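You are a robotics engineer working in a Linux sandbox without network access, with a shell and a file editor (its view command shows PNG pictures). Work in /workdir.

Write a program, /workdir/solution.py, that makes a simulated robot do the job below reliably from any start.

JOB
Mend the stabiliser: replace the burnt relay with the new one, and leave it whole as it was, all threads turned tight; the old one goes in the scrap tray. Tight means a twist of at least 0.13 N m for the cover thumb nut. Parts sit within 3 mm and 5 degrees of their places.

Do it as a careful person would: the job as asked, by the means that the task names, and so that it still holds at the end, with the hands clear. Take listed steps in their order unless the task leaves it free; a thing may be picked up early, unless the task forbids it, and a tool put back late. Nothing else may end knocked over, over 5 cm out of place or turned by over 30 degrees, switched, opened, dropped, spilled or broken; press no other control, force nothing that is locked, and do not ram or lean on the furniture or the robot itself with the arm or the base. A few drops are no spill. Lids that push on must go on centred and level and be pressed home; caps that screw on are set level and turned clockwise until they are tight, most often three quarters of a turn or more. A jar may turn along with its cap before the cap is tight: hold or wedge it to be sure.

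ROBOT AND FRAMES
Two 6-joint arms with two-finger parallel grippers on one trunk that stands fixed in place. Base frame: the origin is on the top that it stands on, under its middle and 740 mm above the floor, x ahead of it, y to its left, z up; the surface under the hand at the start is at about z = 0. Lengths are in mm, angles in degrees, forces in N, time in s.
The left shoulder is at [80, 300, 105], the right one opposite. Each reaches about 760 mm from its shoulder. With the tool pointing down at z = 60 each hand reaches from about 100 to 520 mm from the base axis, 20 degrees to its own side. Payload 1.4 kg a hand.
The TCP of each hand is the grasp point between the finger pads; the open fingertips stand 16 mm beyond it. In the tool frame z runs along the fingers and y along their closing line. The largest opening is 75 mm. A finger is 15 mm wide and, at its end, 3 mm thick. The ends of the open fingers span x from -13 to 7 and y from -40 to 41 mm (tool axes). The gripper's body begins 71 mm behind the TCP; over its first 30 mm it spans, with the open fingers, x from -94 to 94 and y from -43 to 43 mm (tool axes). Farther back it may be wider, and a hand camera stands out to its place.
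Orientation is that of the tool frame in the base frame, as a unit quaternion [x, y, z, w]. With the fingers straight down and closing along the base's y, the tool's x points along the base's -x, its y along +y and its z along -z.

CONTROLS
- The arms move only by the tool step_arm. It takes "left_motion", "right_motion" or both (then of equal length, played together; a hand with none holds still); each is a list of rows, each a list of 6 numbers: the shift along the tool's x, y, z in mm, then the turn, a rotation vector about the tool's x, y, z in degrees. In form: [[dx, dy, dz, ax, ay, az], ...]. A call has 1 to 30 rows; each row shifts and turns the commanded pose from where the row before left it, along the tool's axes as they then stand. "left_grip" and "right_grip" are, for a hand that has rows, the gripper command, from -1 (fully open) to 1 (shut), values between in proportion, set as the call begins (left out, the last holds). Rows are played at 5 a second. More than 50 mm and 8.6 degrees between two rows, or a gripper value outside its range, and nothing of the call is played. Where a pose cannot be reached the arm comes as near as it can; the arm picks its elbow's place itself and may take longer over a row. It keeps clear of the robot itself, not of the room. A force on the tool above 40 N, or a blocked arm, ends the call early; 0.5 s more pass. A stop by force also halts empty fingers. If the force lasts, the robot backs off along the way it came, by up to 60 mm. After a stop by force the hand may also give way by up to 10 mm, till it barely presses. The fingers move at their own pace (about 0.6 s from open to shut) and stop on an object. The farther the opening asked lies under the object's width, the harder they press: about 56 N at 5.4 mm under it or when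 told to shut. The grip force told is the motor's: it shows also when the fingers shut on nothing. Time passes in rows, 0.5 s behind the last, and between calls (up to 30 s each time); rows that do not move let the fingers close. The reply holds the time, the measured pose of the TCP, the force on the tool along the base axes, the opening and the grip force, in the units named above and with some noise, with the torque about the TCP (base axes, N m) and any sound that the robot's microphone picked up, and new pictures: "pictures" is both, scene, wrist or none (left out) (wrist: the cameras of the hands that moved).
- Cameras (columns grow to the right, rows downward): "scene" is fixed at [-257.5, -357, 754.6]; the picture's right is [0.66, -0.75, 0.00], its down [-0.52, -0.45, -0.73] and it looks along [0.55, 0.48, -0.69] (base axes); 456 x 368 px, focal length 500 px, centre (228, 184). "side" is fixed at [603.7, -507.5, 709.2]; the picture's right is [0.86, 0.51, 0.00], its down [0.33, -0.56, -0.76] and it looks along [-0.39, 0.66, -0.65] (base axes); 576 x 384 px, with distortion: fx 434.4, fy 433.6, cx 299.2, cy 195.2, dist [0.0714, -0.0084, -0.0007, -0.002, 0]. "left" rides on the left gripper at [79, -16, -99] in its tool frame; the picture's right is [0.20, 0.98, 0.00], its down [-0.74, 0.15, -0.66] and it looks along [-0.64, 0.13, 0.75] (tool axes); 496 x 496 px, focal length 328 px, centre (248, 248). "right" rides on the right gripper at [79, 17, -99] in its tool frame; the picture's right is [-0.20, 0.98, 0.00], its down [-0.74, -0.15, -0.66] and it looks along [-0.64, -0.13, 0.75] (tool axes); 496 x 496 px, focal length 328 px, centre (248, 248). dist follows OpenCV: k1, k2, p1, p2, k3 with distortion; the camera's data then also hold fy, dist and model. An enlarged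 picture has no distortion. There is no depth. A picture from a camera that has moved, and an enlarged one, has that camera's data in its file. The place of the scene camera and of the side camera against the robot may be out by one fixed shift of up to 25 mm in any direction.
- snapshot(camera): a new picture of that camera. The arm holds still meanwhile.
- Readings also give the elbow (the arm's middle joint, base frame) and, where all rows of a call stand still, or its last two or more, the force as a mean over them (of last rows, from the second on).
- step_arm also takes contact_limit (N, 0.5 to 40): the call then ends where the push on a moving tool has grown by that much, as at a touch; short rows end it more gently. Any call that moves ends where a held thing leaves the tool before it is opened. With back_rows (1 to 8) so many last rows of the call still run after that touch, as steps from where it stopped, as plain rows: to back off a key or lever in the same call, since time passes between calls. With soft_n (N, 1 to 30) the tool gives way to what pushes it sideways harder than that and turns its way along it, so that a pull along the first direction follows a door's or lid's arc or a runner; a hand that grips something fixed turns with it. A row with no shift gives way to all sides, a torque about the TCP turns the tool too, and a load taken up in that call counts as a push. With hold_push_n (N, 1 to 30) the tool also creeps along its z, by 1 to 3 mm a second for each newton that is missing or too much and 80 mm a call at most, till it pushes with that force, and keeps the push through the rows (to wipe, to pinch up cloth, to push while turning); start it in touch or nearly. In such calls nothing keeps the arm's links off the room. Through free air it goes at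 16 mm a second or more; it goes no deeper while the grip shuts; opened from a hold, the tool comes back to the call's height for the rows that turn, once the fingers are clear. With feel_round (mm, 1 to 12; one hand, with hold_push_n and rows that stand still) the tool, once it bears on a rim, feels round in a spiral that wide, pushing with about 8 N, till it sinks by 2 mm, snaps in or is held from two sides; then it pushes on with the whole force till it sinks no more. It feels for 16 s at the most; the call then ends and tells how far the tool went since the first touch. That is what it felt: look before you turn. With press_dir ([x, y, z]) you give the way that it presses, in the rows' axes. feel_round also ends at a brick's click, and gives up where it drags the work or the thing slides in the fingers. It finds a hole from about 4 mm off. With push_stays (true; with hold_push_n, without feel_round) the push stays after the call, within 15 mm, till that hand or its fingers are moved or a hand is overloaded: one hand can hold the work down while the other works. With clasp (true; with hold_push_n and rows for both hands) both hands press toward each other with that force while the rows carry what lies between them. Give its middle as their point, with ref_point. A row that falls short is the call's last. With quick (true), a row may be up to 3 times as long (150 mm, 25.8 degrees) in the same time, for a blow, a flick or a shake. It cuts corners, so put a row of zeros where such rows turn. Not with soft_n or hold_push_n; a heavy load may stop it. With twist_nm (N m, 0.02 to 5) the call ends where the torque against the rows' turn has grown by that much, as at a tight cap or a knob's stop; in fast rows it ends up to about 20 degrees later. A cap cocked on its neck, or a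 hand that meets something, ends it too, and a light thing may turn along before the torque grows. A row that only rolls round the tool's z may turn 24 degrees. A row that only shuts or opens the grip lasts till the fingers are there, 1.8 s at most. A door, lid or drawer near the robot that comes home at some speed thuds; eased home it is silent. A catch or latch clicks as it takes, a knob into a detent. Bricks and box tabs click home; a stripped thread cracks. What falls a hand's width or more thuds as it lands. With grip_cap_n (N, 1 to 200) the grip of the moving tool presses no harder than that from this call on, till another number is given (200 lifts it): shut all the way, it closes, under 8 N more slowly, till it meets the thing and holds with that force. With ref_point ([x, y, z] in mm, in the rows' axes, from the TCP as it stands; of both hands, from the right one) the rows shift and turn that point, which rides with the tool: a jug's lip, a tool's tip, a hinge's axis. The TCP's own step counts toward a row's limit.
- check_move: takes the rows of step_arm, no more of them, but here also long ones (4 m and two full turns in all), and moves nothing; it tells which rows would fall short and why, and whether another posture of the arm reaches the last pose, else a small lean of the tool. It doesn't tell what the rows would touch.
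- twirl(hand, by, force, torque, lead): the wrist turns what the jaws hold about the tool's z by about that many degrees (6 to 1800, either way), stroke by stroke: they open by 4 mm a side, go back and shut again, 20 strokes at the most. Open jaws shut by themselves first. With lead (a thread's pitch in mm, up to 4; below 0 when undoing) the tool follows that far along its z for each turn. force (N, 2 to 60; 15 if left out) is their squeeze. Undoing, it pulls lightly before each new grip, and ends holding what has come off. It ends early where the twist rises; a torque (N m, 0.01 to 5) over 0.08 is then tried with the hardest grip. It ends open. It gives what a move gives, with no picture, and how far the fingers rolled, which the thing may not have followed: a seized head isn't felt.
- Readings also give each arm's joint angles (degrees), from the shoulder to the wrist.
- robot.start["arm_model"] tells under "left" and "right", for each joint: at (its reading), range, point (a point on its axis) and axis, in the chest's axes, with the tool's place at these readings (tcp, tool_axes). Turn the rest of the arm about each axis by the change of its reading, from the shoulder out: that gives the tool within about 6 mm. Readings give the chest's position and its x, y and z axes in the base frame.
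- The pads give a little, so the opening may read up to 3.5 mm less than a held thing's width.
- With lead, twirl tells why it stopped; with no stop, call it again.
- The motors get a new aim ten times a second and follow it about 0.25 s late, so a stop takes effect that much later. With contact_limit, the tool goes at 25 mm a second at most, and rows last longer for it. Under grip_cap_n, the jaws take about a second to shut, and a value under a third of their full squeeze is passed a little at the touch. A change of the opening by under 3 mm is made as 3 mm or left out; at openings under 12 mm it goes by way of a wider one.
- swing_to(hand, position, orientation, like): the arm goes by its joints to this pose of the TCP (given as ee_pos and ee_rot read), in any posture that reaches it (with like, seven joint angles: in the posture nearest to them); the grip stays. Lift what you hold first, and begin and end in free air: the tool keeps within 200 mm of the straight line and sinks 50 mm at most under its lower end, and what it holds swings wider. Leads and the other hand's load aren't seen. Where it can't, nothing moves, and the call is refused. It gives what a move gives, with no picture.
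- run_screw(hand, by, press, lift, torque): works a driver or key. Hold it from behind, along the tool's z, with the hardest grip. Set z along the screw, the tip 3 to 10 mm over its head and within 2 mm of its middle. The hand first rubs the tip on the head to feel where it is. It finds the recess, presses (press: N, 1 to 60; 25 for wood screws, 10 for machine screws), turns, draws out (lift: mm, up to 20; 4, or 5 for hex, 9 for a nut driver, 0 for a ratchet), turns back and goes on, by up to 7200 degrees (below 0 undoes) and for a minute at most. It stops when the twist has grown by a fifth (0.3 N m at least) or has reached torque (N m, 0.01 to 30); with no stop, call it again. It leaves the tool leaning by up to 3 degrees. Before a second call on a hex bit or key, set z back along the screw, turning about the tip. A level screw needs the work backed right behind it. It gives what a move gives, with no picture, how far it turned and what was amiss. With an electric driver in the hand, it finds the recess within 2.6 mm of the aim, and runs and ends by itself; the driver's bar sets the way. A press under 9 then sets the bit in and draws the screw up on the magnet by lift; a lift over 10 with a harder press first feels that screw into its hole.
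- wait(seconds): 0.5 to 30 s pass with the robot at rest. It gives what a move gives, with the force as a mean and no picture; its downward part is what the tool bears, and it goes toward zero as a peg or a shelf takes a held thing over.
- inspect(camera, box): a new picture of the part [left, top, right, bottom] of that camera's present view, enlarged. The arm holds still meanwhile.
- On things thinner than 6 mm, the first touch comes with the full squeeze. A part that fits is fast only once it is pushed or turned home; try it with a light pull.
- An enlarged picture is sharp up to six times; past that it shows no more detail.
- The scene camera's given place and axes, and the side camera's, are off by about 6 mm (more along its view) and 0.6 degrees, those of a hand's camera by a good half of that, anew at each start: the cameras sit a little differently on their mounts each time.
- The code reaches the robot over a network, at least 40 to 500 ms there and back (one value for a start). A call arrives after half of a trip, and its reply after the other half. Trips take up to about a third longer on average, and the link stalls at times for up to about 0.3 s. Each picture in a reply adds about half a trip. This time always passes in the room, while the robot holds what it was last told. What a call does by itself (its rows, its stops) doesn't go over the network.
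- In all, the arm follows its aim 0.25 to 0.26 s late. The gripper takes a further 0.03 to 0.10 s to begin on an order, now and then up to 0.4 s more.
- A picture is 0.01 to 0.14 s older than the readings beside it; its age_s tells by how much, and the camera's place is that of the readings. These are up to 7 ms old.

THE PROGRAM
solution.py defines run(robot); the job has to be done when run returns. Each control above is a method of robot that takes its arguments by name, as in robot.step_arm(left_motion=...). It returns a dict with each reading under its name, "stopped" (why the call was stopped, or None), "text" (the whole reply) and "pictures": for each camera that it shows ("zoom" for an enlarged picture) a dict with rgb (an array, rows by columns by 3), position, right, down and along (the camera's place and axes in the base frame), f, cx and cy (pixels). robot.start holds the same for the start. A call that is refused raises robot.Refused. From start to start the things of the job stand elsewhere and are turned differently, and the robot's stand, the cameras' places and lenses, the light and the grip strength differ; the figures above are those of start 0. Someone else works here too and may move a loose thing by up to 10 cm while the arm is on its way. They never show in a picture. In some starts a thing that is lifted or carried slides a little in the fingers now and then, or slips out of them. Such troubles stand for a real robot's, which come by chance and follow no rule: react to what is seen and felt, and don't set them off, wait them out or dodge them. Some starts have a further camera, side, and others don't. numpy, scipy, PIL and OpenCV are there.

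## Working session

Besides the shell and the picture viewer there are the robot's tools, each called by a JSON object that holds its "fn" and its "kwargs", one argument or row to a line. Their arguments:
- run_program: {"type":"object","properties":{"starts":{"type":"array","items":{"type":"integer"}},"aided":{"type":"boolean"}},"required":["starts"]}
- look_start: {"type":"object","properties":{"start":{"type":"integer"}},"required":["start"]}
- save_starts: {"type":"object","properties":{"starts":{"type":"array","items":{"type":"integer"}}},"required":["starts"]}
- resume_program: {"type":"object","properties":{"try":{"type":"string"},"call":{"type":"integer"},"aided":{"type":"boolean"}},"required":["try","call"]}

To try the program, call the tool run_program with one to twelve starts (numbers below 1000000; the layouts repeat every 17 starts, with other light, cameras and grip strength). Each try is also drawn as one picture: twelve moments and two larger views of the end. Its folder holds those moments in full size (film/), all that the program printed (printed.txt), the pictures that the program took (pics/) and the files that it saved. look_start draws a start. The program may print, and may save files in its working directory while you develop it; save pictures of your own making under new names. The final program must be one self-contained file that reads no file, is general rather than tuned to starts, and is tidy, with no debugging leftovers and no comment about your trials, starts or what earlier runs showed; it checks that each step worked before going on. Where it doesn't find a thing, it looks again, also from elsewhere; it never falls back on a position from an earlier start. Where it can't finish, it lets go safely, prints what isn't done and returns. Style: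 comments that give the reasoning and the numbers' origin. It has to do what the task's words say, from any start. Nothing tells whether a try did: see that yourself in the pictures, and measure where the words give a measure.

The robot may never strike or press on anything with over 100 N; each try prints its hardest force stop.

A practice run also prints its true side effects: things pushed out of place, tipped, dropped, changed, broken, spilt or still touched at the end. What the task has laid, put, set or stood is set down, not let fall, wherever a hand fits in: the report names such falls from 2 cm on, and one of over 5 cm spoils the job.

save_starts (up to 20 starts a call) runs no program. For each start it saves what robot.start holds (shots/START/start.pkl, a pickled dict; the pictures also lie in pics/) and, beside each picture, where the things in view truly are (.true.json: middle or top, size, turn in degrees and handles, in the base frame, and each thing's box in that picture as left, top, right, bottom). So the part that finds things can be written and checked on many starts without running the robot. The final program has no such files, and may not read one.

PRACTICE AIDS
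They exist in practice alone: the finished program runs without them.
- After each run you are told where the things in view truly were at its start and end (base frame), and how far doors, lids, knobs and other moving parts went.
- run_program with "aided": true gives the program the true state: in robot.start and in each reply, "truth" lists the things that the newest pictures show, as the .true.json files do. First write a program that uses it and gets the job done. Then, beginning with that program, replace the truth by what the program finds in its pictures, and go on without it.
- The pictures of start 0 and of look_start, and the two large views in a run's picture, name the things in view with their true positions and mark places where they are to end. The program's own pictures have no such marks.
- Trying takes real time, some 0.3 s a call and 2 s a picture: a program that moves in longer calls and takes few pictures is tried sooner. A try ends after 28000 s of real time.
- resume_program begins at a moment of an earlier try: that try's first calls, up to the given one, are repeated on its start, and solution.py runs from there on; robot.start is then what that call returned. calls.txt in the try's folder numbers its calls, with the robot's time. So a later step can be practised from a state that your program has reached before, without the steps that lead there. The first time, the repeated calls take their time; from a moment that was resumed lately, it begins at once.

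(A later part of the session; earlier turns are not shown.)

```bash
cd /workdir && cat src/f_arm.py
```

```text
# -------------------------------------------------------------------- arms

rng = np.random.default_rng(0)
# For each thing: the jaws' reading when they hold it, and their opening beside it.
GRIPS = {"cover": (13.8, 38), "first nut": (19.7, 38), "second nut": (19.7, 38),
         "new relay": (34.3, 50), "burnt relay": (34.3, 50)}
# An arm's base is solid up to 62 mm over the whole of its thin plate.
BASE_BOXES = ((-34, -106, 0), (42, 106, 62)), ((-54, -30, 0), (60, 30, 155)), ((-32, -54, 0), (36, 54, 155))
# The joints follow their command like springs of so many N m a radian.
STIFFNESS = np.array([80, 80, 80, 10, 10, 10])


class Arm(Chain):
    """One arm. self.T is where its fingers truly are: the reading, corrected for the joints' zero
    errors, which calibrate() finds from pictures, and for their sag."""

    def __init__(self, robot, side, room, body):
        start = robot.start
        super().__init__(start, side)
        self.robot, self.side, self.room = robot, side, room
        room.arms.append(self)
        self.mirror = 1 if side == "left" else -1
        self.set_errors(np.zeros(11))
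        self.doubt = (8.0, 2.5)
        self.sounds, self.balked, self.mishaps = [], False, np.zeros((0, 6))
        self.body = body
        body.put(side, pose(self.base), BASE_BOXES)
        self.empty()
        self.note(start)
        self.whole = start["pictures"][side]
        self.mount = self.given_mount = inv(self.read) @ View(self.whole).T
        shoulder, elbow, knuckle = self.points[1:4]
        # The forearm sets out from 60 mm above the elbow; the motor of joint 5 juts out in front.
        knee = elbow + 60 * turn(-76.2 * self.axes[2]) @ unit(knuckle - elbow)
        motor = self.wrist + 55 * unit(np.cross(self.wrist - knuckle, self.axes[3]))
        self.bulk = ((1, beads(shoulder + 0.3 * (elbow - shoulder), elbow, 38, 44, 5)),
                     (2, beads(knee, knuckle, 42, 38, 6)), (3, beads(self.wrist, motor, 40, 38, 2)))

    def empty(self):
        self.held, self.grasp, self.load = None, None, np.zeros((0, 4))

    def shun(self):
        """Notes that something went wrong in this posture, so that another is chosen if there is one."""
        self.mishaps = np.vstack([self.mishaps, self.q])

    # -- kinematics

    def levers(self, q, point=(0, 0, 0)):
        """For each joint, how a point in the tool's axes shifts (in m) and turns when the joint
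        turns by a radian. That is also the joint's share in a force and a torque at the point."""
        links = np.stack(self.links(q), -3)
        points, axes = (np.einsum("...jab,jb->...ja", links[..., :3, :3], v) for v in (self.points, self.axes))
        way = carry(links[..., 5:, :, :] @ self.tool, point) - points - place(links)
        return np.concatenate([np.cross(axes, way) / 1000, axes], -1)

    def sag(self, q):
        """The gears yield to the hand's weight: degrees for each metre of its lever on a joint."""
        return self.levers(q, (-44, 0, -110))[..., 2] * [0, -1.8, 0, -4.4, -7.7, 0]

    def wound(self, q, wrench):
        """The command under which the arm holds the posture q against a force and a torque."""
        return q - np.degrees(self.levers(q) @ wrench / STIFFNESS)

    def strength(self, q):
        """The most that the hand can push up or down with. The command may lead it by about
        90 mm, and a force of 40 N would stop it."""
        return np.minimum(0.09 / (self.levers(q)[..., 2] ** 2 / STIFFNESS).sum(-1), 36)

    def set_errors(self, errors):
        """Six zero errors, then a shift and a tilt of the whole arm. The readings have been made to
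        agree with the fingers' place in the start posture, and with their pitch under its sag."""
        self.errors, self.zero = errors, errors[:6]
        home = self.forward(self.home + self.zero + self.sag(self.home))
        self.stand = pose(place(self.tool)) @ screw(np.r_[errors[6:], 0] - [0, 0, 0, 0, 0.83, 0]) @ pose(-place(home))

    def true_pose(self, q):
        return self.stand @ self.forward(q + self.zero + self.sag(q))

    def solve(self, T):
        """The joint readings that put the fingers at T, and how many degrees the joints have left
        there: below 0 where T is out of reach."""
        q, short = self.backward(inv(self.stand) @ T)
        q = q - self.zero - self.sag(q - self.zero)
        return q, np.where(short > 0, -short, self.slack(q))

    def nearest(self, T):
        """Like solve, but where joint 4 would pass its stop the hand leans outward instead."""
        for _ in range(6):
            q = self.solve(T)[0]
            lean = np.maximum(q[..., 3] - (self.high[3] - 1.5), 0)
            if lean.max() < 0.05:
                break
            T = pose(place(T), turn(-0.75 * lean[..., None] * bearing(self.signs[0] * q[..., 0] + 90)) @ T[..., :3, :3])
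        return np.clip(q, self.low + 1, self.high - 1)

    def facing(self, p, tilt=0.0, roll=0.0):
        """The pose at p with the fingers tipped away from this arm's base."""
        return tool_pose(p, heading(p - self.base), tilt, roll)

    # -- clearance

    def hand(self, opening):
        fingers = [finger_points(FINGER_BALLS, finger, opening, self.mirror) for finger in (-1, 1)]
        return np.vstack(fingers + [HAND_BALLS * [1, self.mirror, 1, 1]])

    def balls(self, q, opening=None, read=False):
        """Upper arm, forearm, wrist, hand and load; with an opening, the hand is taken to be empty.
        With read, they are where the robot believes them to be, which may be 30 mm off."""
        links = self.links(q) if read else [self.stand @ link for link in self.links(q + self.zero + self.sag(q))]
        front = (self.hand(self.opening), self.load) if opening is None else (self.hand(opening), self.load[:0])
        return [carry_balls(links[j], balls) for j, balls in self.bulk] + [
            carry_balls(links[5] @ self.tool, balls) for balls in front]

    def bulk_now(self):
        return self.balls(self.q)

    def parking(self, yaw=18.0, tilt=22.0):
        return self.solve(self.facing(self.base + 190 * bearing(self.mirror * yaw) + 230 * EZ, tilt))[0]

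    def partner(self, skip, read=False):
        """The other arm's balls. Plans skip "arms": they count on it being parked by then."""
        other = self.room.arms[self is self.room.arms[0]]
        return other.balls(other.parking(), 75, read) if "arms" in skip else other.balls(other.q, None, read)

    def own_gap(self, q, opening=None, skip=()):
        """How near the robot believes the hand to be to its body and to the other hand. It refuses
        to go on somewhere between 12 and -15 mm, for its shapes differ from these."""
        hand = carry_balls(self.forward(q), self.hand(self.opening if opening is None else opening))
        return np.minimum(self.body.gap(hand, ("table",)), ball_gap(hand, self.partner(skip, True)[3]) - 5)

    def gap(self, q, opening=None, skip=()):
        """How near the arm and its load come to the things, to the other arm and to the arm itself.
        The links' shapes are known only roughly, so they count as 12 mm nearer."""
        upper, fore, wrist, hand, load = self.balls(q, opening)
        front = np.concatenate([hand, load], -2)
        links = np.minimum(self.room.gap(np.concatenate([fore, wrist], -2), skip),
                           self.room.gap(upper, (*skip, self.side)))
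        arms = ball_gap(np.concatenate([upper, fore, wrist, front], -2), np.vstack(self.partner(skip))) - 10
        return np.min([self.room.gap(front, skip), self.body.gap(front, ("table",)), ball_gap(front, upper), links - 12, arms,
                       self.own_gap(q, opening, skip)], 0)

    def cost(self, T, opening, skip=()):
        """What speaks against working at the poses T and coming down to them from 40 mm above:
        infinite where that can't be done, else the larger the nearer to end stops and things."""
        q, slack = self.solve(T)
        cost, skip = np.full(len(T), np.inf), (*skip, "arms")
        ok = np.flatnonzero(slack > 6)
        for part in np.array_split(ok, len(ok) // 2000 + 1):
            gap = self.gap(q[part], opening, skip) if len(part) else np.zeros(0)
            part, gap = part[gap > 1], gap[gap > 1]
            if len(part):
                above = shift(z=40) @ T[part]
                high = self.nearest(above)
                fine = (norm(place(self.true_pose(high)) - place(above), axis=-1) < 3) & (self.gap(high, opening, skip) > 1)
                near = np.maximum(18 - self.own_gap(q[part], opening, skip), 0) / 2
                again = 8 * np.exp(-(norm(q[part, None] - self.mishaps, axis=-1) / 30) ** 2).sum(-1)
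                cost[part] = np.where(fine, 6 / slack[part] + 2 / gap + near + again, np.inf)
        return cost

    def free(self, a, b, margin):
        """Whether the joints can go straight from a to b. Beside an obstacle the margin starts at
        what is there and grows with the distance."""
        way = np.linspace(a, b, int(np.clip(abs(b - a).max() / 2.5, 4, 50)) + 1)
        gap, points = self.gap(way), place(self.forward(way))
        run = np.cumsum(norm(np.diff(points, axis=0, prepend=points[:1]), axis=-1), 0)
        need = np.minimum(gap[0] + 0.15 * run, gap[-1] + 0.15 * (run[-1] - run)) - 1.5
        return (gap >= np.minimum(need, margin)).all(0)

    def branches(self, ways, reach, turning, margin):
        """Some of these ways, each made longer by a free move. Most of them draw the hand up and in."""
        n, ways = 60, [ways[k] for k in rng.integers(len(ways), size=60)]
        q = np.array([way[-1] for way in ways])
        step = spin(z=self.signs[0] * q[:, 0]) @ pose(reach * rng.uniform([-110, -50, -10], [40, 50, 170], (n, 3)))
        via = self.nearest(pose(place(step)) @ self.true_pose(q))
        via[::2] += rng.normal(size=(n // 2, 6)) * [12 * reach, 0, 0, turning, turning, 1.5 * turning]
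        good = np.flatnonzero((self.gap(via) > np.minimum(self.gap(q) + 3, margin)) & (self.slack(via) > 0))
        good = good[self.free(q[good], via[good], margin)] if len(good) else good
        return [np.vstack([ways[k], via[k]]) for k in good]

    def route(self, goal):
        """Postures that lead to the goal. If the direct way isn't free, ways branch out from both
        ends until two can be joined. They keep 14 mm off everything, or else 7 mm."""
        def length(pair):
            return norm(np.diff(np.vstack([pair[0], pair[1][::-1]]), axis=0) * [1, 1, 1, 0.6, 0.6, 0.3], axis=1).sum()

        for margin in (14.0, 7.0):
            trees = [self.q[None]], [goal[None]]
            for reach, turning in (0.4, 0), (1, 0), (1, 8), (0.4, 15), (2, 25), (0.7, 15), (1, 25), (2, 40), (1, 15):
                pairs = sorted(((a, b) for a in trees[0][-70:] for b in trees[1][-70:]), key=length)
                for a, b in pairs[:10] + pairs[10::max(1, len(pairs) // 25)]:
                    if self.free(a[-1], b[-1], margin):
                        return np.vstack([a[1:], b[::-1]])
                for tree in trees:
                    tree += self.branches(tree, reach, turning, margin)
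        raise Stuck(f"the {self.side} arm found no free way")

    # -- readings

    def note(self, reply):
        key = self.side + "_"
        self.read = pose(reply[key + "ee_pos"], Rotation.from_quat(reply[key + "ee_rot"]).as_matrix())
        self.q = np.array(reply[key + "joint angles"])[self.joints]
        self.force, self.torque = np.array(reply[key + "force"]), np.array(reply[key + "wrist_torque"])
        self.opening, self.squeeze = reply[key + "opening"], reply[key + "grasp_force"]

    def error(self):
        return self.true_pose(self.q) @ inv(self.forward(self.q))

    @property
    def T(self):
        return self.error() @ self.read

    # -- pictures

    def view_of(self, picture):
        view = View(picture)
        view.camera, view.q, view.read = self, self.q, view.T @ inv(self.given_mount)
        view.tool = self.error() @ view.read
        view.T = view.tool @ self.mount
        hulls = [finger_points(hull, finger, self.opening, self.mirror) for finger in (-1, 1) for hull in FINGER_HULLS]
        for hull in hulls + [corners(*RAIL_BOX)]:
            view.hide(carry(view.tool, hull))
        return view

    def look(self, at=None, radius=30.0):
        """A picture from the hand's camera; with at, an enlarged one of the ball around it."""
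        if at is None:
            return self.view_of(self.robot.snapshot(camera=self.side)["pictures"][self.side])
        box = zoom_box(self.whole, carry(inv(self.T @ self.mount), at), radius)
        return self.view_of(self.robot.inspect(camera=self.side, box=box)["pictures"]["zoom"])

    def viewpoints(self, target, distance, elevation=(35, 85), azimuth=(-180, 180), aim=(0, -0.35), skip=()):
        """Free postures with the target in plain sight, nearest first. aim is where it shows, in
        focal lengths from the picture's middle: the fingers fill much of the lower half."""
        far, up, around, roll = rng.uniform(*np.array([distance, elevation, azimuth, (-180, 180)]).T, (6000, 4)).T
        ray = unit([*aim, 1])
        straighten = pose(R=turn(unit(np.cross(ray, EZ)) * between(ray, EZ)))
        cameras = tool_pose(target, around + 180, 90 - up, roll) @ shift(z=-far) @ straighten
        q, slack = self.solve(cameras @ inv(self.mount))
        order = np.argsort(norm((q - self.q) * [1, 1, 1, 1, 1, 0.6], axis=1))
        order = order[slack[order] > 3][:400]
        q, sight = q[order], np.linspace(target, place(cameras[order]), 25, axis=1)[:, 2:]
        sight = np.concatenate([sight, np.full(sight.shape[:-1] + (1,), 2.0)], -1)
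        good = (self.gap(q) > 20) & (self.room.gap(sight, (*skip, "table")) > 0)
        return q[good & (ball_gap(sight, np.vstack(self.partner(skip))) > 0)]

    def find_mount(self):
        """The camera sits up to 10 mm off its given place; the fingers' outlines tell how far."""
        view = self.look()
        view.hidden[:] = 0
        fit = fit_edges([view], lambda eye: finger_shape(self.opening, self.mirror), view.tool,
                        [4, 4, 4, 0.35, 0.35, 0.35])
        if fit.quality > 0.7:
            self.mount = inv(fit.T) @ view.T
        return fit.quality > 0.7

    # -- motion

    def play(self, rows, grip=None, **options):
        options[self.side + "_motion"] = np.round(rows, 3).tolist()
        if grip is not None:
            options[self.side + "_grip"] = float(np.clip(1 - grip / 37.5, -1, 1))
        reply = self.robot.step_arm(**options)
        for arm in self.room.arms:
            arm.note(reply)
        self.sounds.append(reply.get("heard") or "")
        if self.held and self.opening < GRIPS[self.held][0] - 5:
            name, T = self.held, self.T @ inv(self.grasp)
            self.empty()
            self.room.put(name, T)
            raise Lost(name, "slipped out of the fingers")
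        self.balked = "would meet the robot's body" in reply["text"] or "leant on" in reply["text"]
        return reply["stopped"]

    def rest(self, rows=2, grip=None, **options):
        return self.play(np.zeros((rows, 6)), grip, **options)

    def trace(self, postures, start=None, **options):
        """Plays the steps between these joint readings; tells why it stopped, if it did."""
        poses = self.forward(np.asarray(postures))
        poses = poses if start is None else np.concatenate([start[None], poses])
        rows = unscrew(inv(poses[:-1]) @ poses[1:])
        # A row may shift by 50 mm and turn by 8.6 degrees; a longer one is played in parts.
        parts = 1 + (norm(rows.reshape(-1, 2, 3), axis=2) // [49, 8.5]).max(1).astype(int)
        rows = np.repeat(rows / parts[:, None], parts, 0)
        for i in range(0, len(rows), 30):
            stopped = self.play(rows[i:i + 30], **options)
            if stopped:
                return stopped
        return None

    def follow(self, postures, **options):
        """Like trace, but from the reading, which makes up for what the hand lags. The commanded
        pose is turned against the reading by up to 2 degrees, or 5 mm in 150 mm; so a longer way
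        is cut into legs."""
        way = np.vstack([place(self.read), place(self.forward(np.asarray(postures)))])
        legs = min(len(postures), 1 + int(norm(np.diff(way, axis=0), axis=1).sum() // 150))
        for leg in np.array_split(postures, legs):
            stopped = self.trace(leg, self.read, **options)
            if stopped:
                return stopped
        return None

    def straight(self, T, mm=20.0, degrees=6.0):
        """Joint readings along the straight way to T."""
        start = self.T
        way, twist = place(T) - place(start), rotvec(inv(start) @ T)
        n = int(np.ceil(max(norm(way) / mm, norm(twist) / degrees, 1e-3)))
        k = np.arange(1, n + 1)[:, None] / n
        return self.nearest(pose(place(start) + k * way, start[:3, :3] @ turn(k * twist)))

    def move(self, T, tol=1.5, tries=4, mm=20.0, degrees=6.0, **options):
        """Goes straight to T. The joints' friction leaves the hand a few mm short, so the rest is
        sent again until the readings are within tol (mm, and half as many degrees)."""
        for _ in range(tries):
            postures = self.straight(T, mm, degrees)
            stopped = self.follow(postures, **options)
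            if stopped:
                return stopped
            miss = unscrew(inv(self.read) @ self.forward(postures[-1]))
            if norm(miss[:3]) < tol and norm(miss[3:]) < max(tol / 2, 0.6):
                break
        return None

    def rolled(self):
        return self.angles(self.T)[0][5]

    def roll(self, to, grip, **options):
        """Gives the jaws time to do as told, and then rolls the hand about its own axis, which
        a row may do by 24 degrees."""
        by = to - self.rolled()
        n = int(abs(by) // 23) + 1
        return self.play([np.zeros(6)] * 2 + [np.r_[np.zeros(5), by / n]] * n, grip, **options)

    def lean(self, way, twist=(0, 0, 0)):
        """Puts the commanded pose further on (base axes) while the hand is held up by something."""
        row = (np.array([way, twist], float) @ self.read[:3, :3]).ravel() / 2
        return self.play([row, row, np.zeros(6), np.zeros(6)])

    def bear(self, force, most=8.0, twist=(0, 0, 0)):
        """One step towards bearing straight down with that force, or pulling up if it is below 0.
        Each joint's spring is wound up by its share, so the soft wrist doesn't tip over. Half of
        any side load is taken off with it, which would make a fingertip slide or a plug jam."""
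        felt = np.r_[self.force, self.torque]
        change = 0.5 * (np.r_[0, 0, 0, twist] - felt)
        change[2] = np.clip(force - felt[2], -most, most)
        return self.trace([self.wound(self.q, felt)] + [self.wound(self.q, felt + change)] * 3)

    def keep_bearing(self, force, steps):
        """Makes up for what the push lacks of that force, beyond the 2.5 N that friction blurs."""
        for _ in range(steps):
            if self.force[2] < force - 2.5:
                self.bear(force)

    def ease(self):
        """Takes a push or pull off, as far as it can be told from friction and a load's weight."""
        for _ in range(6):
            if not -12 < self.force[2] < 6:
                self.bear(0, 12)

    def lower(self, T, until, force, touch=0.0):
        """Sinks towards the pose T and returns the height above it at which the hand ends: under
        until, or where it has come to bear with that force. Steps of 3 mm, always downward, keep
        the joints sliding, so that the hand also steers sideways to within half a millimetre.
        The force is judged by the way that the hand falls behind, which friction doesn't falsify;
        higher than touch, the hand may still be crossing the dead band of its joints."""
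        lead, height = 0.0, self.T[2, 3] - T[2, 3]
        while height > until and lead < (2 * force if height < touch + 4 else 30):
            self.follow(self.straight(shift(z=height - 3) @ T))
            if self.balked:
                raise Stuck(f"something is in the way of the {self.side} arm")
            sunk, height = height - self.T[2, 3] + T[2, 3], self.T[2, 3] - T[2, 3]
            lead = 0.0 if sunk > 2 else lead + 3 - max(sunk, 0)
        if lead > 6:
            # Or the hand would leap down when the jaws open.
            self.lean((lead - 4) * EZ)
        return height

    def go(self, goal, pace=1.0, grip=None):
        """Goes to the joint readings goal through free air, and comes to rest there."""
        if grip is not None and abs(grip - self.opening) > 3:
            self.rest(1, grip)
        postures = [self.q]
        for q in self.route(goal):
            way = self.forward(np.linspace(postures[-1], q, 20))
            run = norm(unscrew(inv(way[:-1]) @ way[1:]).reshape(-1, 2, 3), axis=2).sum(0)
            n = int(np.ceil(max(run[0] / 32, run[1] / 6.5, abs(q - postures[-1]).max() / 6, 1) / pace))
            postures += list(np.linspace(postures[-1], q, n + 1)[1:])
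        stopped = self.follow(postures[1:] + [goal] * 2)
        if stopped:
            raise Stuck(f"the {self.side} arm was stopped on its way: {stopped}")
        if abs(self.q - goal).max() > 12:
            raise Stuck(f"the {self.side} arm didn't get where it was sent")


class Camera:
    """A fixed camera; error is the correction of its given place."""

    def __init__(self, robot, name):
        self.robot, self.name, self.whole = robot, name, robot.start["pictures"][name]
        self.error, self.doubt = np.eye(4), (14.0, 0.6)

    def look(self, at=None, radius=None):
        if at is None:
            view = View(self.robot.snapshot(camera=self.name)["pictures"][self.name])
        else:
            box = zoom_box(self.whole, carry(inv(self.error @ View(self.whole).T), at), radius)
            view = View(self.robot.inspect(camera=self.name, box=box)["pictures"]["zoom"])
        view.T, view.camera = self.error @ view.T, self
        return view


def zoom_box(picture, Xc, radius):
    """The box around a ball at Xc (camera axes), kept inside the picture and under 6 times."""
    h, w = picture["rgb"].shape[:2]
    half = np.clip(picture["f"] * radius / max(Xc[2], 1), min(h, w) / 12, min(h, w) / 2)
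    u, v = Xc[:2] / max(Xc[2], 1) * picture["f"] + [picture["cx"], picture["cy"]]
    u, v = np.clip(u, half, w - half), np.clip(v, half, h - half)
    return [int(u - half), int(v - half), int(u + half), int(v + half)]


def seen_from(view, T, mm, degrees, own=(0, 0, 0, 0, 0, 0)):
    """The uncertainty of a thing's pose T: that of the camera that shows it, and its own, which is
    given along and about the base's axes."""
    A, B = np.eye(6), np.kron(np.eye(2), T[:3, :3].T)
    A[:3, 3:] = np.cross(carry(inv(T), place(view.T)), np.eye(3)).T * np.pi / 180
    return A @ np.diag(np.repeat([mm, degrees], 3) ** 2.0) @ A.T + B @ np.diag(np.square(own, dtype=float)) @ B.T


def calibrate(sights, guess):
    """Finds the arms' errors and the stabiliser's pose on the table from sights of it: (arm, view,
    fit). Returns that pose and, for each sight, how many standard deviations it is off."""
    arms = list(dict.fromkeys(arm for arm, _, _ in sights))
    # Play in the gears leaves about 0.4 mm and 0.12 degrees that no fixed error explains.
    weights = np.array([inv(np.linalg.cholesky(fit.cov + seen_from(view, fit.T, 0.4, 0.12))) for _, view, fit in sights])
    seen = np.array([inv(fit.T) @ view.T @ inv(view.read @ arm.mount) @ arm.forward(view.q) for arm, view, fit in sights])
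    owner, q = np.array([arms.index(arm) for arm, _, _ in sights]), np.array([view.q for _, view, _ in sights])

    def located(x):
        return guess @ screw(np.r_[x[0], x[1], 0, 0, 0, x[2]])

    def misses(x):
        tools = np.zeros(seen.shape)
        for k, arm in enumerate(arms):
            arm.set_errors(x[3 + 11 * k:14 + 11 * k])
            tools[owner == k] = arm.true_pose(q[owner == k])
        return np.einsum("nab,nb->na", weights, unscrew(seen @ inv(tools) @ located(x)))

    # The errors' usual sizes: half a degree at the big joints, 1 to 3 degrees at the wrist.
    spread = np.r_[30, 30, 10, np.tile([0.5, 0.5, 0.5, 2, 1.5, 2.5, 1.2, 1.2, 1.2, 0.25, 0.4], len(arms))]
    x = least_squares(lambda x: np.r_[misses(x).ravel(), x / spread],
                      np.r_[0, 0, 0, np.concatenate([arm.errors for arm in arms])], loss="soft_l1", f_scale=2).x
    return located(x), np.sqrt((misses(x) ** 2).mean(1))
```

```bash
cd /workdir && cat src/g_eyes.py
```

```text
# ----------------------------------------------------------- finding things

def settled(name, old, new):
    """The resting pose old, slid and turned on its level top as near to the pose new as it gets."""
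    before, after = middle(name, old), middle(name, new)
    return shift(*after[:2]) @ spin(z=rotvec(new @ inv(old))[2]) @ shift(*-before[:2]) @ old


class Eyes:
    """Keeps track of where everything is. places holds where the parts belong in the stabiliser's
    frame, and fitted names those that are there."""

    def __init__(self, robot):
        self.room = Room()
        # The robot's mast leans back from a round foot on the origin.
        self.room.put("foot", np.eye(4), [((-47, -25, 0), (47, 25, 50)), ((-25, -47, 0), (25, 47, 50)),
                                          ((-38, -38, 0), (38, 38, 50)), ((-34, -34, 0), (34, 34, 120))])
        self.room.put("mast", shift(z=90) @ spin(y=-23), [((-24, -24, 0), (24, 24, 600))])
        body = Room()
        body.things.update(self.room.things)
        self.arms = [Arm(robot, side, self.room, body) for side in ("left", "right")]
        self.cameras = [Camera(robot, name) for name in ("scene", "side") if name in robot.start["pictures"]]
        self.places = {"cover": np.eye(4), "burnt relay": SEAT}
        self.places.update({nut: pose(stud + COVER_TOP * EZ) for nut, stud in zip(NUTS, STUDS)})
        self.fitted, self.carried, self.lost, self.sought = set(self.places), set(), set(), set()
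        self.surveyed, self.spared = False, np.zeros(3)
        for arm in self.arms:
            self.room.put(arm.side, pose(arm.base), [((-38, -38, 0), (45, 38, 135)), ((-36, -100, 0), (36, 100, 3))])

    def other(self, arm):
        return self.arms[arm is self.arms[0]]

    def park(self, arm, *stance):
        goal = arm.parking(*stance)
        if abs(goal - arm.q).max() > 5:
            arm.go(goal)

    def park_both(self, first):
        """Where one arm bars the other's way, it has to go first."""
        try:
            self.park(first)
        except Stuck:
            self.park(self.other(first))
            self.park(first)
        self.park(self.other(first))

    def home(self, name):
        return self.room["chassis"] @ self.places[name]

    def stands(self):
        return self.room["holder"] @ STAND @ spin(z=np.arange(0, 360, 15))

    def put(self, name, T):
        """Notes a thing's place. The stabiliser takes its parts with it."""
        if name == "cover" and name in self.room and T[:3, 0] @ self.room[name][:3, 0] < 0:
            # The cover looks the same from both sides, but it is to go back as it was.
            T = T @ spin(z=180)
        if name == "cover" and name in self.fitted:
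            name, T = "chassis", T @ inv(self.places[name])
        self.room.put(name, T)
        if name == "chassis":
            for part in self.fitted:
                self.room.put(part, self.home(part))

    def outside(self):
        """What shows of the stabiliser."""
        return "cover" if "cover" in self.fitted else "chassis"

    # -- fitting shapes

    def fit(self, view, name, T, own):
        """Fits a thing that is expected at T; own says how far off it may be, in base axes."""
        nuts = [i for i, nut in enumerate(NUTS) if nut in self.fitted]
        skip = ("chassis", *self.fitted) if name in self.fitted and "relay" not in name else (name,)
        skip = {*skip} - {"cover"} | {name}

        def shape(eye):
            edges = cover_shape(eye, nuts) if name == "cover" else SHAPES[name](eye)
            return edges[self.room.in_sight(carry(T, edges[:, :3]), place(view.T), skip, view.camera)]

        return fit_edges([view], shape, T, seen_from(view, T, *view.camera.doubt, own))

    def close_up(self, camera, name, T, mm):
        """A picture of the thing. Enlarged to under 0.2 mm a pixel, it would show the knurls and
        bevels that the shapes leave out."""
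        return camera.look(middle(name, T), max(50, size(name) + 3 * mm + camera.doubt[0]))

    def confirm(self, camera, name, mm=3.0, degrees=3.0):
        """Corrects the place of a thing at rest, and returns its pose as this camera sees it."""
        guess = self.room[name]
        fit = self.fit(self.close_up(camera, name, guess, mm), name, guess, [mm, mm, 0.3, 0.3, 0.3, degrees])
        # A thing that has slid along one of its sides still fits by half, so such a fit is believed
        # only once the thing has been looked for all over.
        if fit.merit > (0.45 if name in self.sought else 0.58):
            self.put(name, settled(name, guess, fit.T))
            return fit.T
        if fit.count < (30 if fit.quality > 0.3 else 15):
            # Too little of it shows to tell anything new.
            return guess
        raise Lost(name, "doesn't show in its place")

    def visit(self, target, distance, elevation=(45, 85), azimuth=(-180, 180), skip=(), first=None):
        """Takes an empty hand to where it sees the target, the nearer one if it can, and returns it."""
        for arm in sorted(self.arms, key=lambda arm: (arm is not first, norm(target - arm.base))):
            postures = arm.viewpoints(target, distance, elevation, azimuth, skip=(*skip, "arms"))
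            if len(postures) and not arm.held:
                if not self.other(arm).held:
                    self.park(self.other(arm))
                arm.go(postures[0], grip=75)
                return arm
        return None

    def study(self, name, first=None, azimuth=(-180, 180)):
        """Has a close look at a thing, and returns the camera that it was had with."""
        target, distance = middle(name, self.room[name]) + 15 * EZ, np.array([130, 220]) + size(name) / 2
        skip = ("chassis", *self.fitted) if name == self.outside() else (name,)
        camera = self.visit(target, distance, azimuth=azimuth, skip=skip, first=first) or self.cameras[0]
        T = self.room[name]
        if name not in ("chassis", "holder", *self.fitted) and not ("relay" in name and T[2, 2] > 0.99):
            # From afar, a loose thing's ends and sides are easily taken for each other.
            low = max(carry(T, corners(*BOXES[name][0]))[:, 2].min(), 0)
            old = self.fit(self.close_up(camera, name, T, 5), name, T, [5, 5, 0.5, 0.5, 0.5, 5])
            fit, T = self.identify(camera, name, vector(*target[:2], low), [T])
            if fit.merit > 0.5 and (fit.evidence > old.evidence or old.merit < 0.7):
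                self.put(name, T)
        self.confirm(camera, name, 5, 5)
        return camera

    def read_key(self, name, first=None):
        """A relay's outline is the same whichever way its key faces. Only the white marks on its
        top tell, which are bluer than amber, brown or black."""
        x, y = grid(np.arange(-15.5, 16), np.arange(-15.5, 16))
        white = np.any([(x > low[0]) & (y > low[1]) & (x < high[0]) & (y < high[1]) for low, high in MARKS[name]], 0)
        for azimuth in (-180, 180), (-180, 0), (0, 180):
            camera = self.study(name, first, azimuth)
            view, guesses = self.close_up(camera, name, self.room[name], 0), self.room[name] @ spin(z=[0, 90, 180, 270])
            uv = view.project(carry(guesses, vector(x, y, RELAY_TOP)))
            match = np.array([np.corrcoef(blue, white)[0, 1] for blue in view.colour(uv)[..., 2]])
            if view.shows(uv).all() and match.max() > np.sort(match)[-2] + 0.15:
                self.put(name, guesses[match.argmax()])
                return
        raise Stuck(f"the key of the {name} can't be made out")

    # -- searching

    def likely_spots(self, view, name, near=None):
        """Places where a thing of this colour could rest, the likeliest first. A thing that fell or
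        was moved is seldom more than 120 mm from the place near."""
        for other in (*NUTS, "new relay", "burnt relay"):
            if other in self.room:
                view.hide(carry(self.room[other], corners(*BOXES[other][0])))
        x, y = np.meshgrid(np.arange(-60, 640, 4.0), np.arange(-640, 641, 4.0), indexing="ij")
        tops = self.room.top(vector(x, y).reshape(-1, 3))
        if name == "cover" and name in self.fitted:
            tops[:, 2] = COVER_BOX[0][2]
        points = tops + middle(name, stances(name)[0]) * (1.5 if name in ("cover", "chassis") else 1)
        uv = view.project(points)
        shown = view.shows(uv)
        shown[shown] = self.room.in_sight(points[shown], place(view.T), looker=view.camera)
        if shown.sum() < 100:
            return np.zeros((0, 3))
        colour = np.log(view.colour(uv.reshape(x.shape + (2,))).reshape(-1, 3) + 12)
        red, green, blue = (colour - np.median(colour[shown], 0)).T
        usual, scatter = TINTS[name]
        off = (vector(red - green, blue - green, (red + green + blue) / 3) - usual) / scatter
        like = ndimage.gaussian_filter((shown * np.exp(-0.5 * (off ** 2).sum(1))).reshape(x.shape), size(name) / 12)
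        peak = ((like == ndimage.maximum_filter(like, int(size(name) / 2))) & (like > 0.06)).ravel()
        spots, like = tops[peak], like.ravel()[peak]
        if near is not None:
            like = like / (1 + (norm((spots - near)[:, :2], axis=1) / 120) ** 4)
        return spots[np.argsort(-like)][:3]

    def identify(self, camera, name, spot, last=()):
        """The best fit of a thing in any of its stances around the spot, and the pose that it then
        rests in. The search misses now and then, so a poor one is made again around its best.
        last holds poses near which a thing that was carried may also have come to lean."""
        mm, tried = 4 + size(name) / 7, []
        view = self.close_up(camera, name, pose(spot) @ stances(name)[0], mm)
        for _ in range(3):
            guesses = pose(spot) @ spin(z=rng.uniform(-10, 10)) @ stances(name)
            if name == "new relay" and "holder" in self.room and norm(spot - place(self.room["holder"])) < 50:
                guesses = np.concatenate([guesses, self.stands()[:6:2]])
            tried += [(self.fit(view, name, T, [mm, mm, 0.5, 0.5, 0.5, 9]), T) for T in guesses]
            fit, guess = max(tried, key=lambda pair: pair[0].evidence)
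            guess = settled(name, guess, fit.T)
            fit = self.fit(view, name, guess, [3, 3, 0.5, 0.5, 0.5, 3])
            if fit.merit > 0.7 and fit.count > 2 * size(name):
                return fit, settled(name, guess, fit.T)
            spot = vector(*(middle(name, guess)[:2] + rng.normal(size=2) * mm / 2), spot[2])
        if len(last) and name in self.carried - self.fitted:
            free = self.tumbled(view, name, [guess, *last])
            if free.merit > 0.66 and free.evidence > 1.3 * fit.evidence:
                return free, free.T
        return fit, settled(name, guess, fit.T)

    def tumbled(self, view, name, guesses):
        """The best fit of a thing that has fallen and may lean on others at any slant. Poses are
        drawn around the guesses, and then ever nearer around those that fit best."""
        centre, fits = pose(middle(name, np.eye(4))), [Fit(T) for T in guesses]
        for scale in 1.0, 0.8, 0.5, 0.25:
            spread = scale * np.repeat([8 + size(name) / 8, 14], 3)
            drawn = [fits[k % len(fits)].T @ centre @ screw(rng.normal(size=6) * spread) @ inv(centre) for k in range(32)]
            fits += [self.fit(view, name, T, spread / 2) for T in drawn]
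            fits = sorted(fits, key=lambda fit: -fit.evidence)[:5]
        return self.fit(view, name, fits[0].T, [2] * 6)

    def lookouts(self, near=None):
        """The fixed cameras, then the hands: around the place near, and then over the whole table.
        Until the tall things have been found, the hands only turn inward where they are parked."""
        yield from self.cameras
        if not self.surveyed:
            for arm in self.arms:
                for yaw, tilt in (-30, 22), (-25, 50):
                    self.park(arm, yaw, tilt)
                    yield arm
                self.park(arm)
            return
        targets = vector(*grid((330, 100), (230, 0, -230, 450, -450)))
        sides = [(-180, 180)] * len(targets)
        if near is not None:
            targets = [near * [1, 1, 0]] * 3 + sorted(targets, key=lambda p: norm(p - near))
            sides = [(-180, -60), (60, 180), (-60, 60)] + sides
        for target, side in zip(targets, sides):
            arm = self.visit(self.room.top(target[None])[0] + 20 * EZ, (240, 380), (55, 88), side)
            if arm:
                yield arm

    def find(self, name):
        """Searches for a thing, from more and more places."""
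        parts = ["chassis", *self.fitted] if name == self.outside() else [name]
        known = {part: self.room.things[part] for part in parts if part in self.room}
        near, last = None, ()
        if name in known:
            near = middle(name, self.room[name])
            last = shift(z=np.linspace(0, middle(name, stances(name)[0])[2] - near[2], 4)) @ self.room[name]
        for camera in self.lookouts(near):
            # Where the thing was must not hide it; but the arms still keep clear of that place.
            for part in known:
                self.room.take(part)
            spots = self.likely_spots(camera.look(), name, near)
            found = next((T for fit, T in (self.identify(camera, name, spot, last) for spot in spots)
                          if fit.merit > 0.6), None)
            self.room.things.update(known)
            if found is not None:
                return self.put(name, found)
        raise Stuck(f"the {name} can't be found")

    def find_again(self, name):
        """A fitted part has either been moved with the stabiliser or has come out of it, and a
        loose one may have dropped back into its place."""
        self.sought.add(name)
        if name in ("chassis", *self.fitted):
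            self.find(self.outside())
            camera = self.study(self.outside())
            if name in ("chassis", "cover"):
                return
            home = self.home(name)
            if self.fit(self.close_up(camera, name, home, 2), name, home, [1, 1, 1, 1, 1, 2]).merit > 0.45:
                return
            self.fitted.discard(name)
            self.carried.add(name)
        self.find(name)
        self.study(name)
        if name in self.places and name != "cover" and self.room[name][2, 2] > 0.99:
            if (abs(place(inv(self.home(name)) @ self.room[name])) < [3, 3, 12]).all():
                self.fitted.add(name)

    def find_leaflet(self, views):
        """Tries every place from which the leaflet would face the robot for light paper inside its
        border and none outside. 22 mm to either side allow for the cameras' errors."""
        x, y, yaw = grid(np.arange(240, 640, 14), np.arange(-420, 421, 14), np.arange(-48, 49, 6))
        poses = shift(x, y) @ spin(z=yaw) @ LEAFLET_LEAN
        border, score = leaflet_shape(None)[::5], np.zeros(len(poses))
        for view in views:
            light = np.log(ndimage.grey_closing(view.rgb.mean(2), 9) + 12)
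            rings = []
            for way in (22, 8, -22, -45):
                uv = view.project(carry(poses, border[:, :3] + way * border[:, 6:9]))
                u, v = np.clip(uv, 0, [view.w - 1, view.h - 1]).astype(int).transpose(2, 0, 1)
                rings.append(np.where(view.shows(uv), light[v, u], np.nan))
            step = np.fmax(*rings[:2]) - np.fmax(*rings[2:])
            front = carry(inv(poses), place(view.T))[:, 2] > 0
            score += front * np.nansum(np.clip((step - 0.1) / 0.4, -1, 1), 1)
        return poses[score.argmax()]

    def put_leaflet(self, T, margin):
        """The board, and the prop behind it."""
        side, top = LEAFLET[0] / 2 + margin, LEAFLET[1] + margin
        self.room.put("leaflet", T, [((-side, -margin, -30), (side, top, margin)), ((-side, 60, -170), (side, 200, 0))])

    # -- getting to know the room

    def calibrate_arms(self):
        """Shows each hand's camera the closed stabiliser from seven very different postures."""
        sights = []
        for arm in self.arms:
            visited, good, arm.doubt = [], 0, (8.0, 2.5)
            while good < 7:
                if len(visited) - good > 3:
                    raise Lost("cover", "doesn't show in its place")
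                S = self.room["chassis"]
                postures = arm.viewpoints(place(S) + 110 * EZ, (170, 270) if good else (230, 330), (30, 88),
                                          skip=("chassis", *self.fitted))
                if not len(postures):
                    raise Stuck(f"the {arm.side} hand gets no sight of the stabiliser")
                if visited:
                    novelty = norm((postures[:, None] - visited) * [1, 1, 1, 1, 1, 0.6], axis=2).min(1)
                    postures = postures[np.argsort(-novelty)[len(postures) // 8:]]
                arm.go(postures[0])
                visited.append(arm.q)
                view, mm = arm.look(), 1 if sights else 15
                fit = self.fit(view, "cover", S, [mm, mm, 0, 0, 0, 1 if sights else 3])
                if fit.merit > 0.6:
                    sights.append((arm, view, fit))
                    S, misses = calibrate(sights, S)
                    self.put("chassis", S)
                    arm.doubt, good = (4.0, 1.0), good + 1
            arm.doubt = (1.0, 0.25)
            self.park(arm)
        if np.median(misses) > 1.5:
            raise Lost("cover", "moved while it was being measured")

    def survey(self):
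        """Finds the tall things roughly, and then sets all cameras right by the stabiliser."""
        # No loose thing is higher than a lying relay.
        self.room.table = 35.0
        for arm in self.arms:
            for height in (150, 120, 180):
                arm.move(arm.facing(arm.base + [200, arm.mirror * 60, height]), tries=1)
                if arm.find_mount():
                    break
            self.park(arm)
        self.find("cover")
        self.put_leaflet(self.find_leaflet([camera.look() for camera in self.lookouts()]), 35)
        self.calibrate_arms()
        S = self.room["chassis"]
        for camera in self.cameras:
            fit = self.fit(self.close_up(camera, "cover", S, 5), "cover", S, np.zeros(6))
            if fit.merit > 0.6:
                camera.error, camera.doubt = S @ inv(fit.T) @ camera.error, (2.0, 0.2)
        views = [camera.look() for camera in self.lookouts()]
        leaflet = self.find_leaflet(views)
        fit = fit_edges(views, leaflet_shape, leaflet, seen_from(views[0], leaflet, 1, 0.1, [15, 15, 0, 0, 0, 4]))
        self.put_leaflet(*(fit.T, 6) if fit.merit > 0.35 else (leaflet, 25))
        self.surveyed = True

    def find_parts(self):
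        names = ("holder", "tray", "new relay")
        for name in names:
            if name not in self.room:
                self.find(name)
        for name in names:
            self.study(name)
        self.room.table = 0.0
```

```bash
cd /workdir && cat src/h_hands.py
```

```text
# ---------------------------------------------------------------- handling

def relay_grasps():
    """A relay is taken by either pair of faces, from its top or at any slant. Best is a grasp whose
    TCP is 5 mm short of the axis, 29 mm up the case: the fingertips then stay off the table when it
    lies. The others are for cramped places, and cost a fee."""
    yaw, slant, kind = grid(range(0, 360, 90), range(-180, 180, 10), range(4))
    height, short, fee = np.array([(29, 5, 0), (16, 5, 2), (26, 13, 2), (26, 22, 4)], float)[kind.astype(int)].T
    return tool_pose(vector(z=height), yaw, slant) @ shift(z=-short), fee


def nut_grasps():
    """A nut is taken across its rim, best with the fingertips 3 mm over its underside. One that has
    fallen over is taken at a slant, if need be by the very tips or their corners."""
    yaw, slant, kind = grid(range(0, 360, 30), range(-180, 180, 10), range(4))
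    across, short, fee = np.array([(0, 10.5, 0), (0, 13.5, 1), (3, 15, 2), (-3, 15, 2)])[kind.astype(int)].T
    return tool_pose(8.5 * EZ, yaw, slant) @ shift(across, 0, -short), fee


# Grasps are poses of the tool in the thing's own axes. The wrist can't point straight down at the
# height to which the cover has to be lifted, so its handle is taken at a slant.
GRASPS = {"cover": (tool_pose(146 * EZ, *grid((-90, 90), range(0, 51, 5))), 0),
          **dict.fromkeys(NUTS, nut_grasps()),
          **dict.fromkeys(("new relay", "burnt relay"), relay_grasps())}
# Heights of a part over its place: where it is clear of everything, where it first meets what it
# fits into, and below which it must have gone in.
HEIGHTS = {"cover": (125, 27, 3), **dict.fromkeys(NUTS, (32, 11, 8)),
           **dict.fromkeys(("new relay", "burnt relay"), (50, 14, 8.5))}
# How hard a part is pushed into each thing: pins need up to 10 N, and the holder is light.
PUSH = {"chassis": 12, "cover": 5, "holder": 4}
# Where a part doesn't go in, it is aimed again, and then around that aim.
SEARCH = np.vstack([np.zeros((2, 3)), 1.5 * bearing(np.array([0, 180, 90, 270])), 3 * bearing(np.arange(45, 360, 90))])


class Hands(Eyes):
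    """Picks things up, sets them down and puts them into each other."""

    def hold(self, arm, name, grasp):
        arm.held, arm.grasp = name, grasp
        arm.load = carry_balls(inv(grasp), balls_of(BOXES[name], 25 if name == "cover" else 8))
        self.room.take(name)
        self.carried.add(name)

    def let_go(self, arm):
        name = arm.held
        self.room.put(name, self.home(name) if name in self.fitted else arm.T @ inv(arm.grasp))
        arm.empty()
        arm.rest(3, grip=GRIPS[name][1])

    def check_hold(self, arm):
        """Finds how the thing sits in the fingers now. The pads fix its middle and its faces, but
        it can slide and turn between them."""
        name = arm.held
        view = self.close_up(arm, name, arm.T @ inv(arm.grasp), 3)
        A = np.kron(np.eye(2), arm.grasp[:3, :3])
        A[:3, 3:] = np.cross(place(arm.grasp), A[:3, :3].T).T * np.pi / 180
        best = None
        for mm, degrees in (1, 1.2), (4, 7), (12, 20):
            if mm < 12 or best.merit < 0.45:
                spread = A @ np.diag([mm, 0.5, mm, 0.6, degrees, 0.6]) ** 2 @ A.T
                fit = fit_edges([view], SHAPES[name], view.tool @ inv(arm.grasp), spread, mm > 1)
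                best = fit if best is None or fit.merit > best.merit + 0.12 else best
        if best.merit > 0.45:
            self.hold(arm, name, inv(best.T) @ view.tool)

    def pick(self, arm, name, grasp):
        """Comes down on the thing, looks at it from there and shuts the jaws on it."""
        self.park(self.other(arm))
        arm.go(arm.nearest(shift(z=40) @ self.room[name] @ grasp), grip=GRIPS[name][1])
        T = self.confirm(arm, name) @ grasp
        arm.move(shift(z=30) @ T, tries=1)
        arm.move(shift(z=13) @ T, tries=1)
        if arm.lower(T, 1.5, 6) > 4:
            raise Lost(name, "was in the fingers' way")
        T = self.confirm(arm, name, 1.0, 1.0) @ grasp
        arm.rest(3, grip=0, grip_cap_n=200)
        if abs(arm.opening - GRIPS[name][0]) > 3:
            raise Lost(name, f"isn't between the jaws, which read {arm.opening:.0f} mm")
        # The jaws have centred it and squared it up.
        self.hold(arm, name, grasp @ screw(unscrew(inv(T) @ arm.T) * [1, 0, 1, 0, 1, 0]))

    def lift(self, arm, by=40.0):
        """Straight up. With a load it goes in stages, each of which steers it back over its place."""
        start = arm.T
        for z in [z for z in (8, 16, 26, 40, 60, 90) if z < by - 5 and arm.held] + [by]:
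            arm.move(shift(z=z) @ start, tries=1, mm=10)

    def carry_over(self, arm, goal, height):
        self.park(self.other(arm))
        arm.go(arm.nearest(shift(z=height) @ goal @ arm.grasp), 0.7)
        self.check_hold(arm)

    def set_down(self, arm, goal):
        """Lowers what the hand holds to the pose goal until it rests, and lets go."""
        name = arm.held
        self.carry_over(arm, goal, 40)
        arm.move(shift(z=12) @ goal @ arm.grasp, tries=1)
        if arm.lower(goal @ arm.grasp, -5, 4, 3) > 8:
            raise Stuck(f"something is in the way of the {name}")
        self.let_go(arm)
        self.room.put(name, settled(name, goal, self.room[name]))
        self.lift(arm)

    def insert(self, arm, base, local):
        """Lowers what the hand holds into its place local on the thing base, and returns that
        pose as the hand's camera sees it."""
        name = arm.held
        clear, rim, inside = HEIGHTS[name]
        self.carry_over(arm, self.room[base] @ local, clear)
        goal = self.confirm(arm, base) @ local
        for k, offset in enumerate(SEARCH):
            arm.move(shift(z=rim + 14) @ pose(offset) @ goal @ arm.grasp, mm=10)
            self.check_hold(arm)
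            goal = self.confirm(arm, base, *(3, 3) if k else (1, 1)) @ local
            if arm.lower(pose(offset) @ goal @ arm.grasp, inside, PUSH[base], rim) <= inside:
                return goal
        raise Stuck(f"the {name} doesn't go in")

    # -- choosing grasps and places

    def costs(self, arm, name, places, grasps):
        """What speaks against each grasp of the thing at each of these places."""
        tools = places[:, None] @ grasps
        usable = (abs(tools[..., 2, 1]) < (0.55 if name == "cover" else 0.3)) & (tools[..., 2, 2] < -0.3)
        cost = np.full(usable.shape, np.inf)
        cost[usable] = arm.cost(tools[usable], GRIPS[name][1], (name,))
        return cost

    def rests(self, name, step):
        """Free places on the table for the thing, and how much each is in the way of other work.
        The cover has few places to go to, so the other things leave one of them free."""
        stance = stances(name)[0]
        radius = norm(carry(stance, corners(*BOXES[name][0]))[:, :2], axis=1).max()
        x, y = grid(np.arange(100, 501, step), np.arange(-500, 501, step))
        space = self.room.gap(np.c_[x, y, np.full((len(x), 2), (20, radius))][:, None], (name, "table"))
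        if name != "cover" and "cover" in self.fitted:
            space = np.minimum(space, norm(vector(x, y) - self.spared, axis=1) - radius - size("cover"))
        free = space > 25
        places = shift(x[free], y[free])[:, None] @ spin(z=np.arange(0, 360, 20)) @ stance
        return places.reshape(-1, 4, 4), np.repeat(np.maximum(size(name) / 2 + 75 - space[free], 0) / 25, 18)

    def put_aside(self, arm):
        """Sets what the hand holds on the table, or the new relay in its holder."""
        name = arm.held
        rests, cramped = self.rests(name, 50)
        ways, falls = layings(name)
        places, cost = (rests[:, None] @ ways).reshape(-1, 4, 4), np.add.outer(cramped, falls / 4).ravel()
        if name == "new relay":
            places, cost = np.concatenate([places, self.stands()]), np.r_[cost, np.full(24, -1)]
        cost += self.costs(arm, name, places, arm.grasp[None])[:, 0]
        cost += norm(arm.solve(places @ arm.grasp)[0] - arm.q, axis=1) / 100
        if not np.isfinite(cost.min()):
            raise Stuck(f"there is no place for the {name}")
        self.leave(arm, places[cost.argmin()])

    def leave(self, arm, goal):
        """Leaves what the hand holds at that pose, and sees how it has come to rest."""
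        name = arm.held
        if name == "new relay" and goal[2, 2] > 0.99:
            self.stand_up(arm, inv(self.room["holder"]) @ goal)
        else:
            self.set_down(arm, goal)
        if "relay" in name or goal[2, 2] < 0.99:
            self.examine(name, arm)
        else:
            self.confirm(arm, name)

    def cost_table(self, name, places, wanted):
        """The costs by place, arm and grasp, for the grasps that are wanted of each arm."""
        cost = np.full((len(places),) + wanted.shape, np.inf)
        for k, arm in enumerate(self.arms):
            cost[:, k, wanted[k]] = self.costs(arm, name, places, GRASPS[name][0][wanted[k]])
        return cost

    def next_move(self, name, toll):
        """The arm and grasp that the thing is to be taken with, and where it then has to be set
        down to be taken anew (None if it needn't). toll(arm, grasps) tells what speaks against
        holding it so in the end. The plan is made backward from there: the new relay may be stood
        in its holder, twice if need be, and before that anything may be turned on the table."""
        grasps, fees = GRASPS[name]
        ahead = np.array([toll(arm, grasps) for arm in self.arms]) + fees
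        every = np.ones(ahead.shape, bool)
        here, stops = self.cost_table(name, self.room[name][None], every)[0], np.zeros(ahead.shape + (4, 4))

        def stop_at(places, cost, wanted):
            through = self.cost_table(name, places, wanted) + fees + cost[:, None, None] + 3
            better = through.min(0, initial=np.inf) < ahead
            if better.any():
                stops[better], ahead[better] = places[through.argmin(0)[better]], through.min(0)[better]

        def onward(places):
            return (self.cost_table(name, places, np.isfinite(ahead)) + ahead).min((1, 2))

        if name == "new relay":
            # Its key is read while it stands in the holder, so it has to have been there.
            for unread in self.room[name][2, 2] < 0.99, False:
                if unread or (here + ahead).min() > 15:
                    cost = onward(self.stands())
                    ahead += np.inf if unread else 0
                    stop_at(self.stands(), cost, every)
        if (here + ahead).min() > 15:
            rests, cramped = self.rests(name, 100)
            rest = onward(rests) + cramped / 2 + norm(place(rests) - place(self.room[name]), axis=1) / 150
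            rests, rest = rests[np.isfinite(rest)], rest[np.isfinite(rest)]
            for way, fall in zip(*layings(name)):
                if fall < 1 or (here + ahead).min() > 25:
                    stop_at(rests @ way, rest + fall / 4, np.isfinite(here))
        k, g = np.unravel_index((here + ahead).argmin(), here.shape)
        if not np.isfinite(here + ahead)[k, g]:
            raise Stuck(f"no hand can take the {name} to its place")
        return self.arms[k], grasps[g], stops[k, g] if stops[k, g].any() else None

    def hindrance(self, name, places):
        """What speaks against the best grasp of the thing at each of these places."""
        grasps, fees = GRASPS[name]
        return np.min([self.costs(arm, name, places, grasps) + fees for arm in self.arms], (0, 2))

    def pushes(self, name):
        """Ways to push a lying relay over the table, by its top or its sides: their cost, the arm,
        the hand's pose with the fingertips 10 mm behind that face, and the relay's shift."""
        T = self.room[name]
        axis, side, balls = unit(T[:3, 2] * [1, 1, 0]), unit(np.cross(T[:3, 2], EZ)), balls_of(BOXES[name], 8)
        for back, half in (axis, RELAY_TOP / 2), (side, 17.5), (-side, 17.5):
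            tip = middle(name, T) + (half + 10) * back - 5 * EZ
            tools = tool_pose(tip, *grid(range(0, 360, 30), range(0, 41, 10), range(-180, 180, 30))) @ shift(z=-16)
            # The fingertips' front or either side has to lie square to the face.
            tools = tools[abs(wrap(heading(tools[:, :3, 1]) - heading(back), 90)) < 12]
            starts = [arm.cost(tools, 0) for arm in self.arms]
            for way in bearing(heading(-back) + np.array([0, 12, -12])):
                for run in range(15, 121, 15):
                    end = pose(run * way) @ T
                    if self.room.gap(carry_balls(end, balls), (name, "table")) < -3:
                        break
                    there = self.hindrance(name, end[None])[0] + run / 100
                    for arm, start in zip(self.arms, starts):
                        for k in np.argsort(start)[:min(4, np.isfinite(start).sum())]:
                            along = pose(np.outer(np.linspace(0, run + 5, 5), way)) @ tools[k]
                            yield there + start[k] + arm.cost(along, 0, (name,)).max(), arm, tools[k], run * way

    def push_free(self, name):
        """Where a relay lies too cramped to be taken well, shut fingers push it into the open."""
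        T = self.room[name]
        now = self.hindrance(name, T[None])[0]
        if "relay" not in name or abs(T[2, 2]) > 0.1 or middle(name, T)[2] > 20 or now < 4:
            return
        cost, *plan = min(self.pushes(name), key=lambda plan: plan[0], default=(np.inf,))
        if cost >= now + 3:
            return
        arm, tool, way = plan
        self.park(self.other(arm))
        arm.go(arm.nearest(shift(z=40) @ tool), grip=0)
        tool = self.confirm(arm, name) @ inv(T) @ tool
        arm.move(shift(z=30) @ tool, tries=1)
        if arm.lower(tool, 1.5, 6) > 4:
            raise Lost(name, "was in the fingers' way")
        arm.move(pose(way + 5 * unit(way)) @ tool, tries=2, mm=8)
        self.put(name, pose(way) @ self.room[name])
        arm.move(pose(way - 5 * unit(way)) @ tool, tries=1)
        self.lift(arm)
        self.study(name, arm)

    def fetch(self, name, toll):
        """Returns the arm that holds the thing, free of everything, in a grasp that toll allows."""
        for _ in range(6):
            self.push_free(name)
            arm, grasp, stop = self.next_move(name, toll)
            self.pick(arm, name, grasp)
            self.fitted.discard(name)
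            within = self.room.gap(arm.bulk_now()[4], ("table", "holder")) < 0
            self.lift(arm, max(40, within * HEIGHTS[name][0]))
            if stop is None:
                return arm
            self.leave(arm, stop)
        raise Stuck(f"the {name} can't be got into the right grasp")

    def empty_hands(self):
        for arm in self.arms:
            if arm.held:
                self.put_aside(arm)

    def examine(self, name, first=None):
        if name == "new relay" and self.room[name][2, 2] > 0.99:
            self.read_key(name, first)
        else:
            self.study(name, first)

    def stand_up(self, arm, local):
        name, goal = arm.held, self.insert(arm, "holder", local)
        arm.lower(goal @ arm.grasp, -3, 4, 3)
        self.let_go(arm)
        self.room.put(name, settled(name, self.room["holder"] @ local, self.room[name]))
        self.lift(arm)

    def retreat(self):
        """Takes the hands out of the work and parks them. They keep what they have lifted."""
        for arm in sorted(self.arms, key=lambda arm: not arm.held):
            arm.ease()
            if arm.held in self.fitted:
                self.let_go(arm)
            elif not arm.held and arm.opening > 3:
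                arm.rest(3, grip=max(arm.opening + 10, 38))
        for arm in self.arms:
            if arm.gap(arm.q) < 20:
                self.lift(arm, HEIGHTS[arm.held][0] if arm.held else 40)
        self.park_both(self.arms[0])
```

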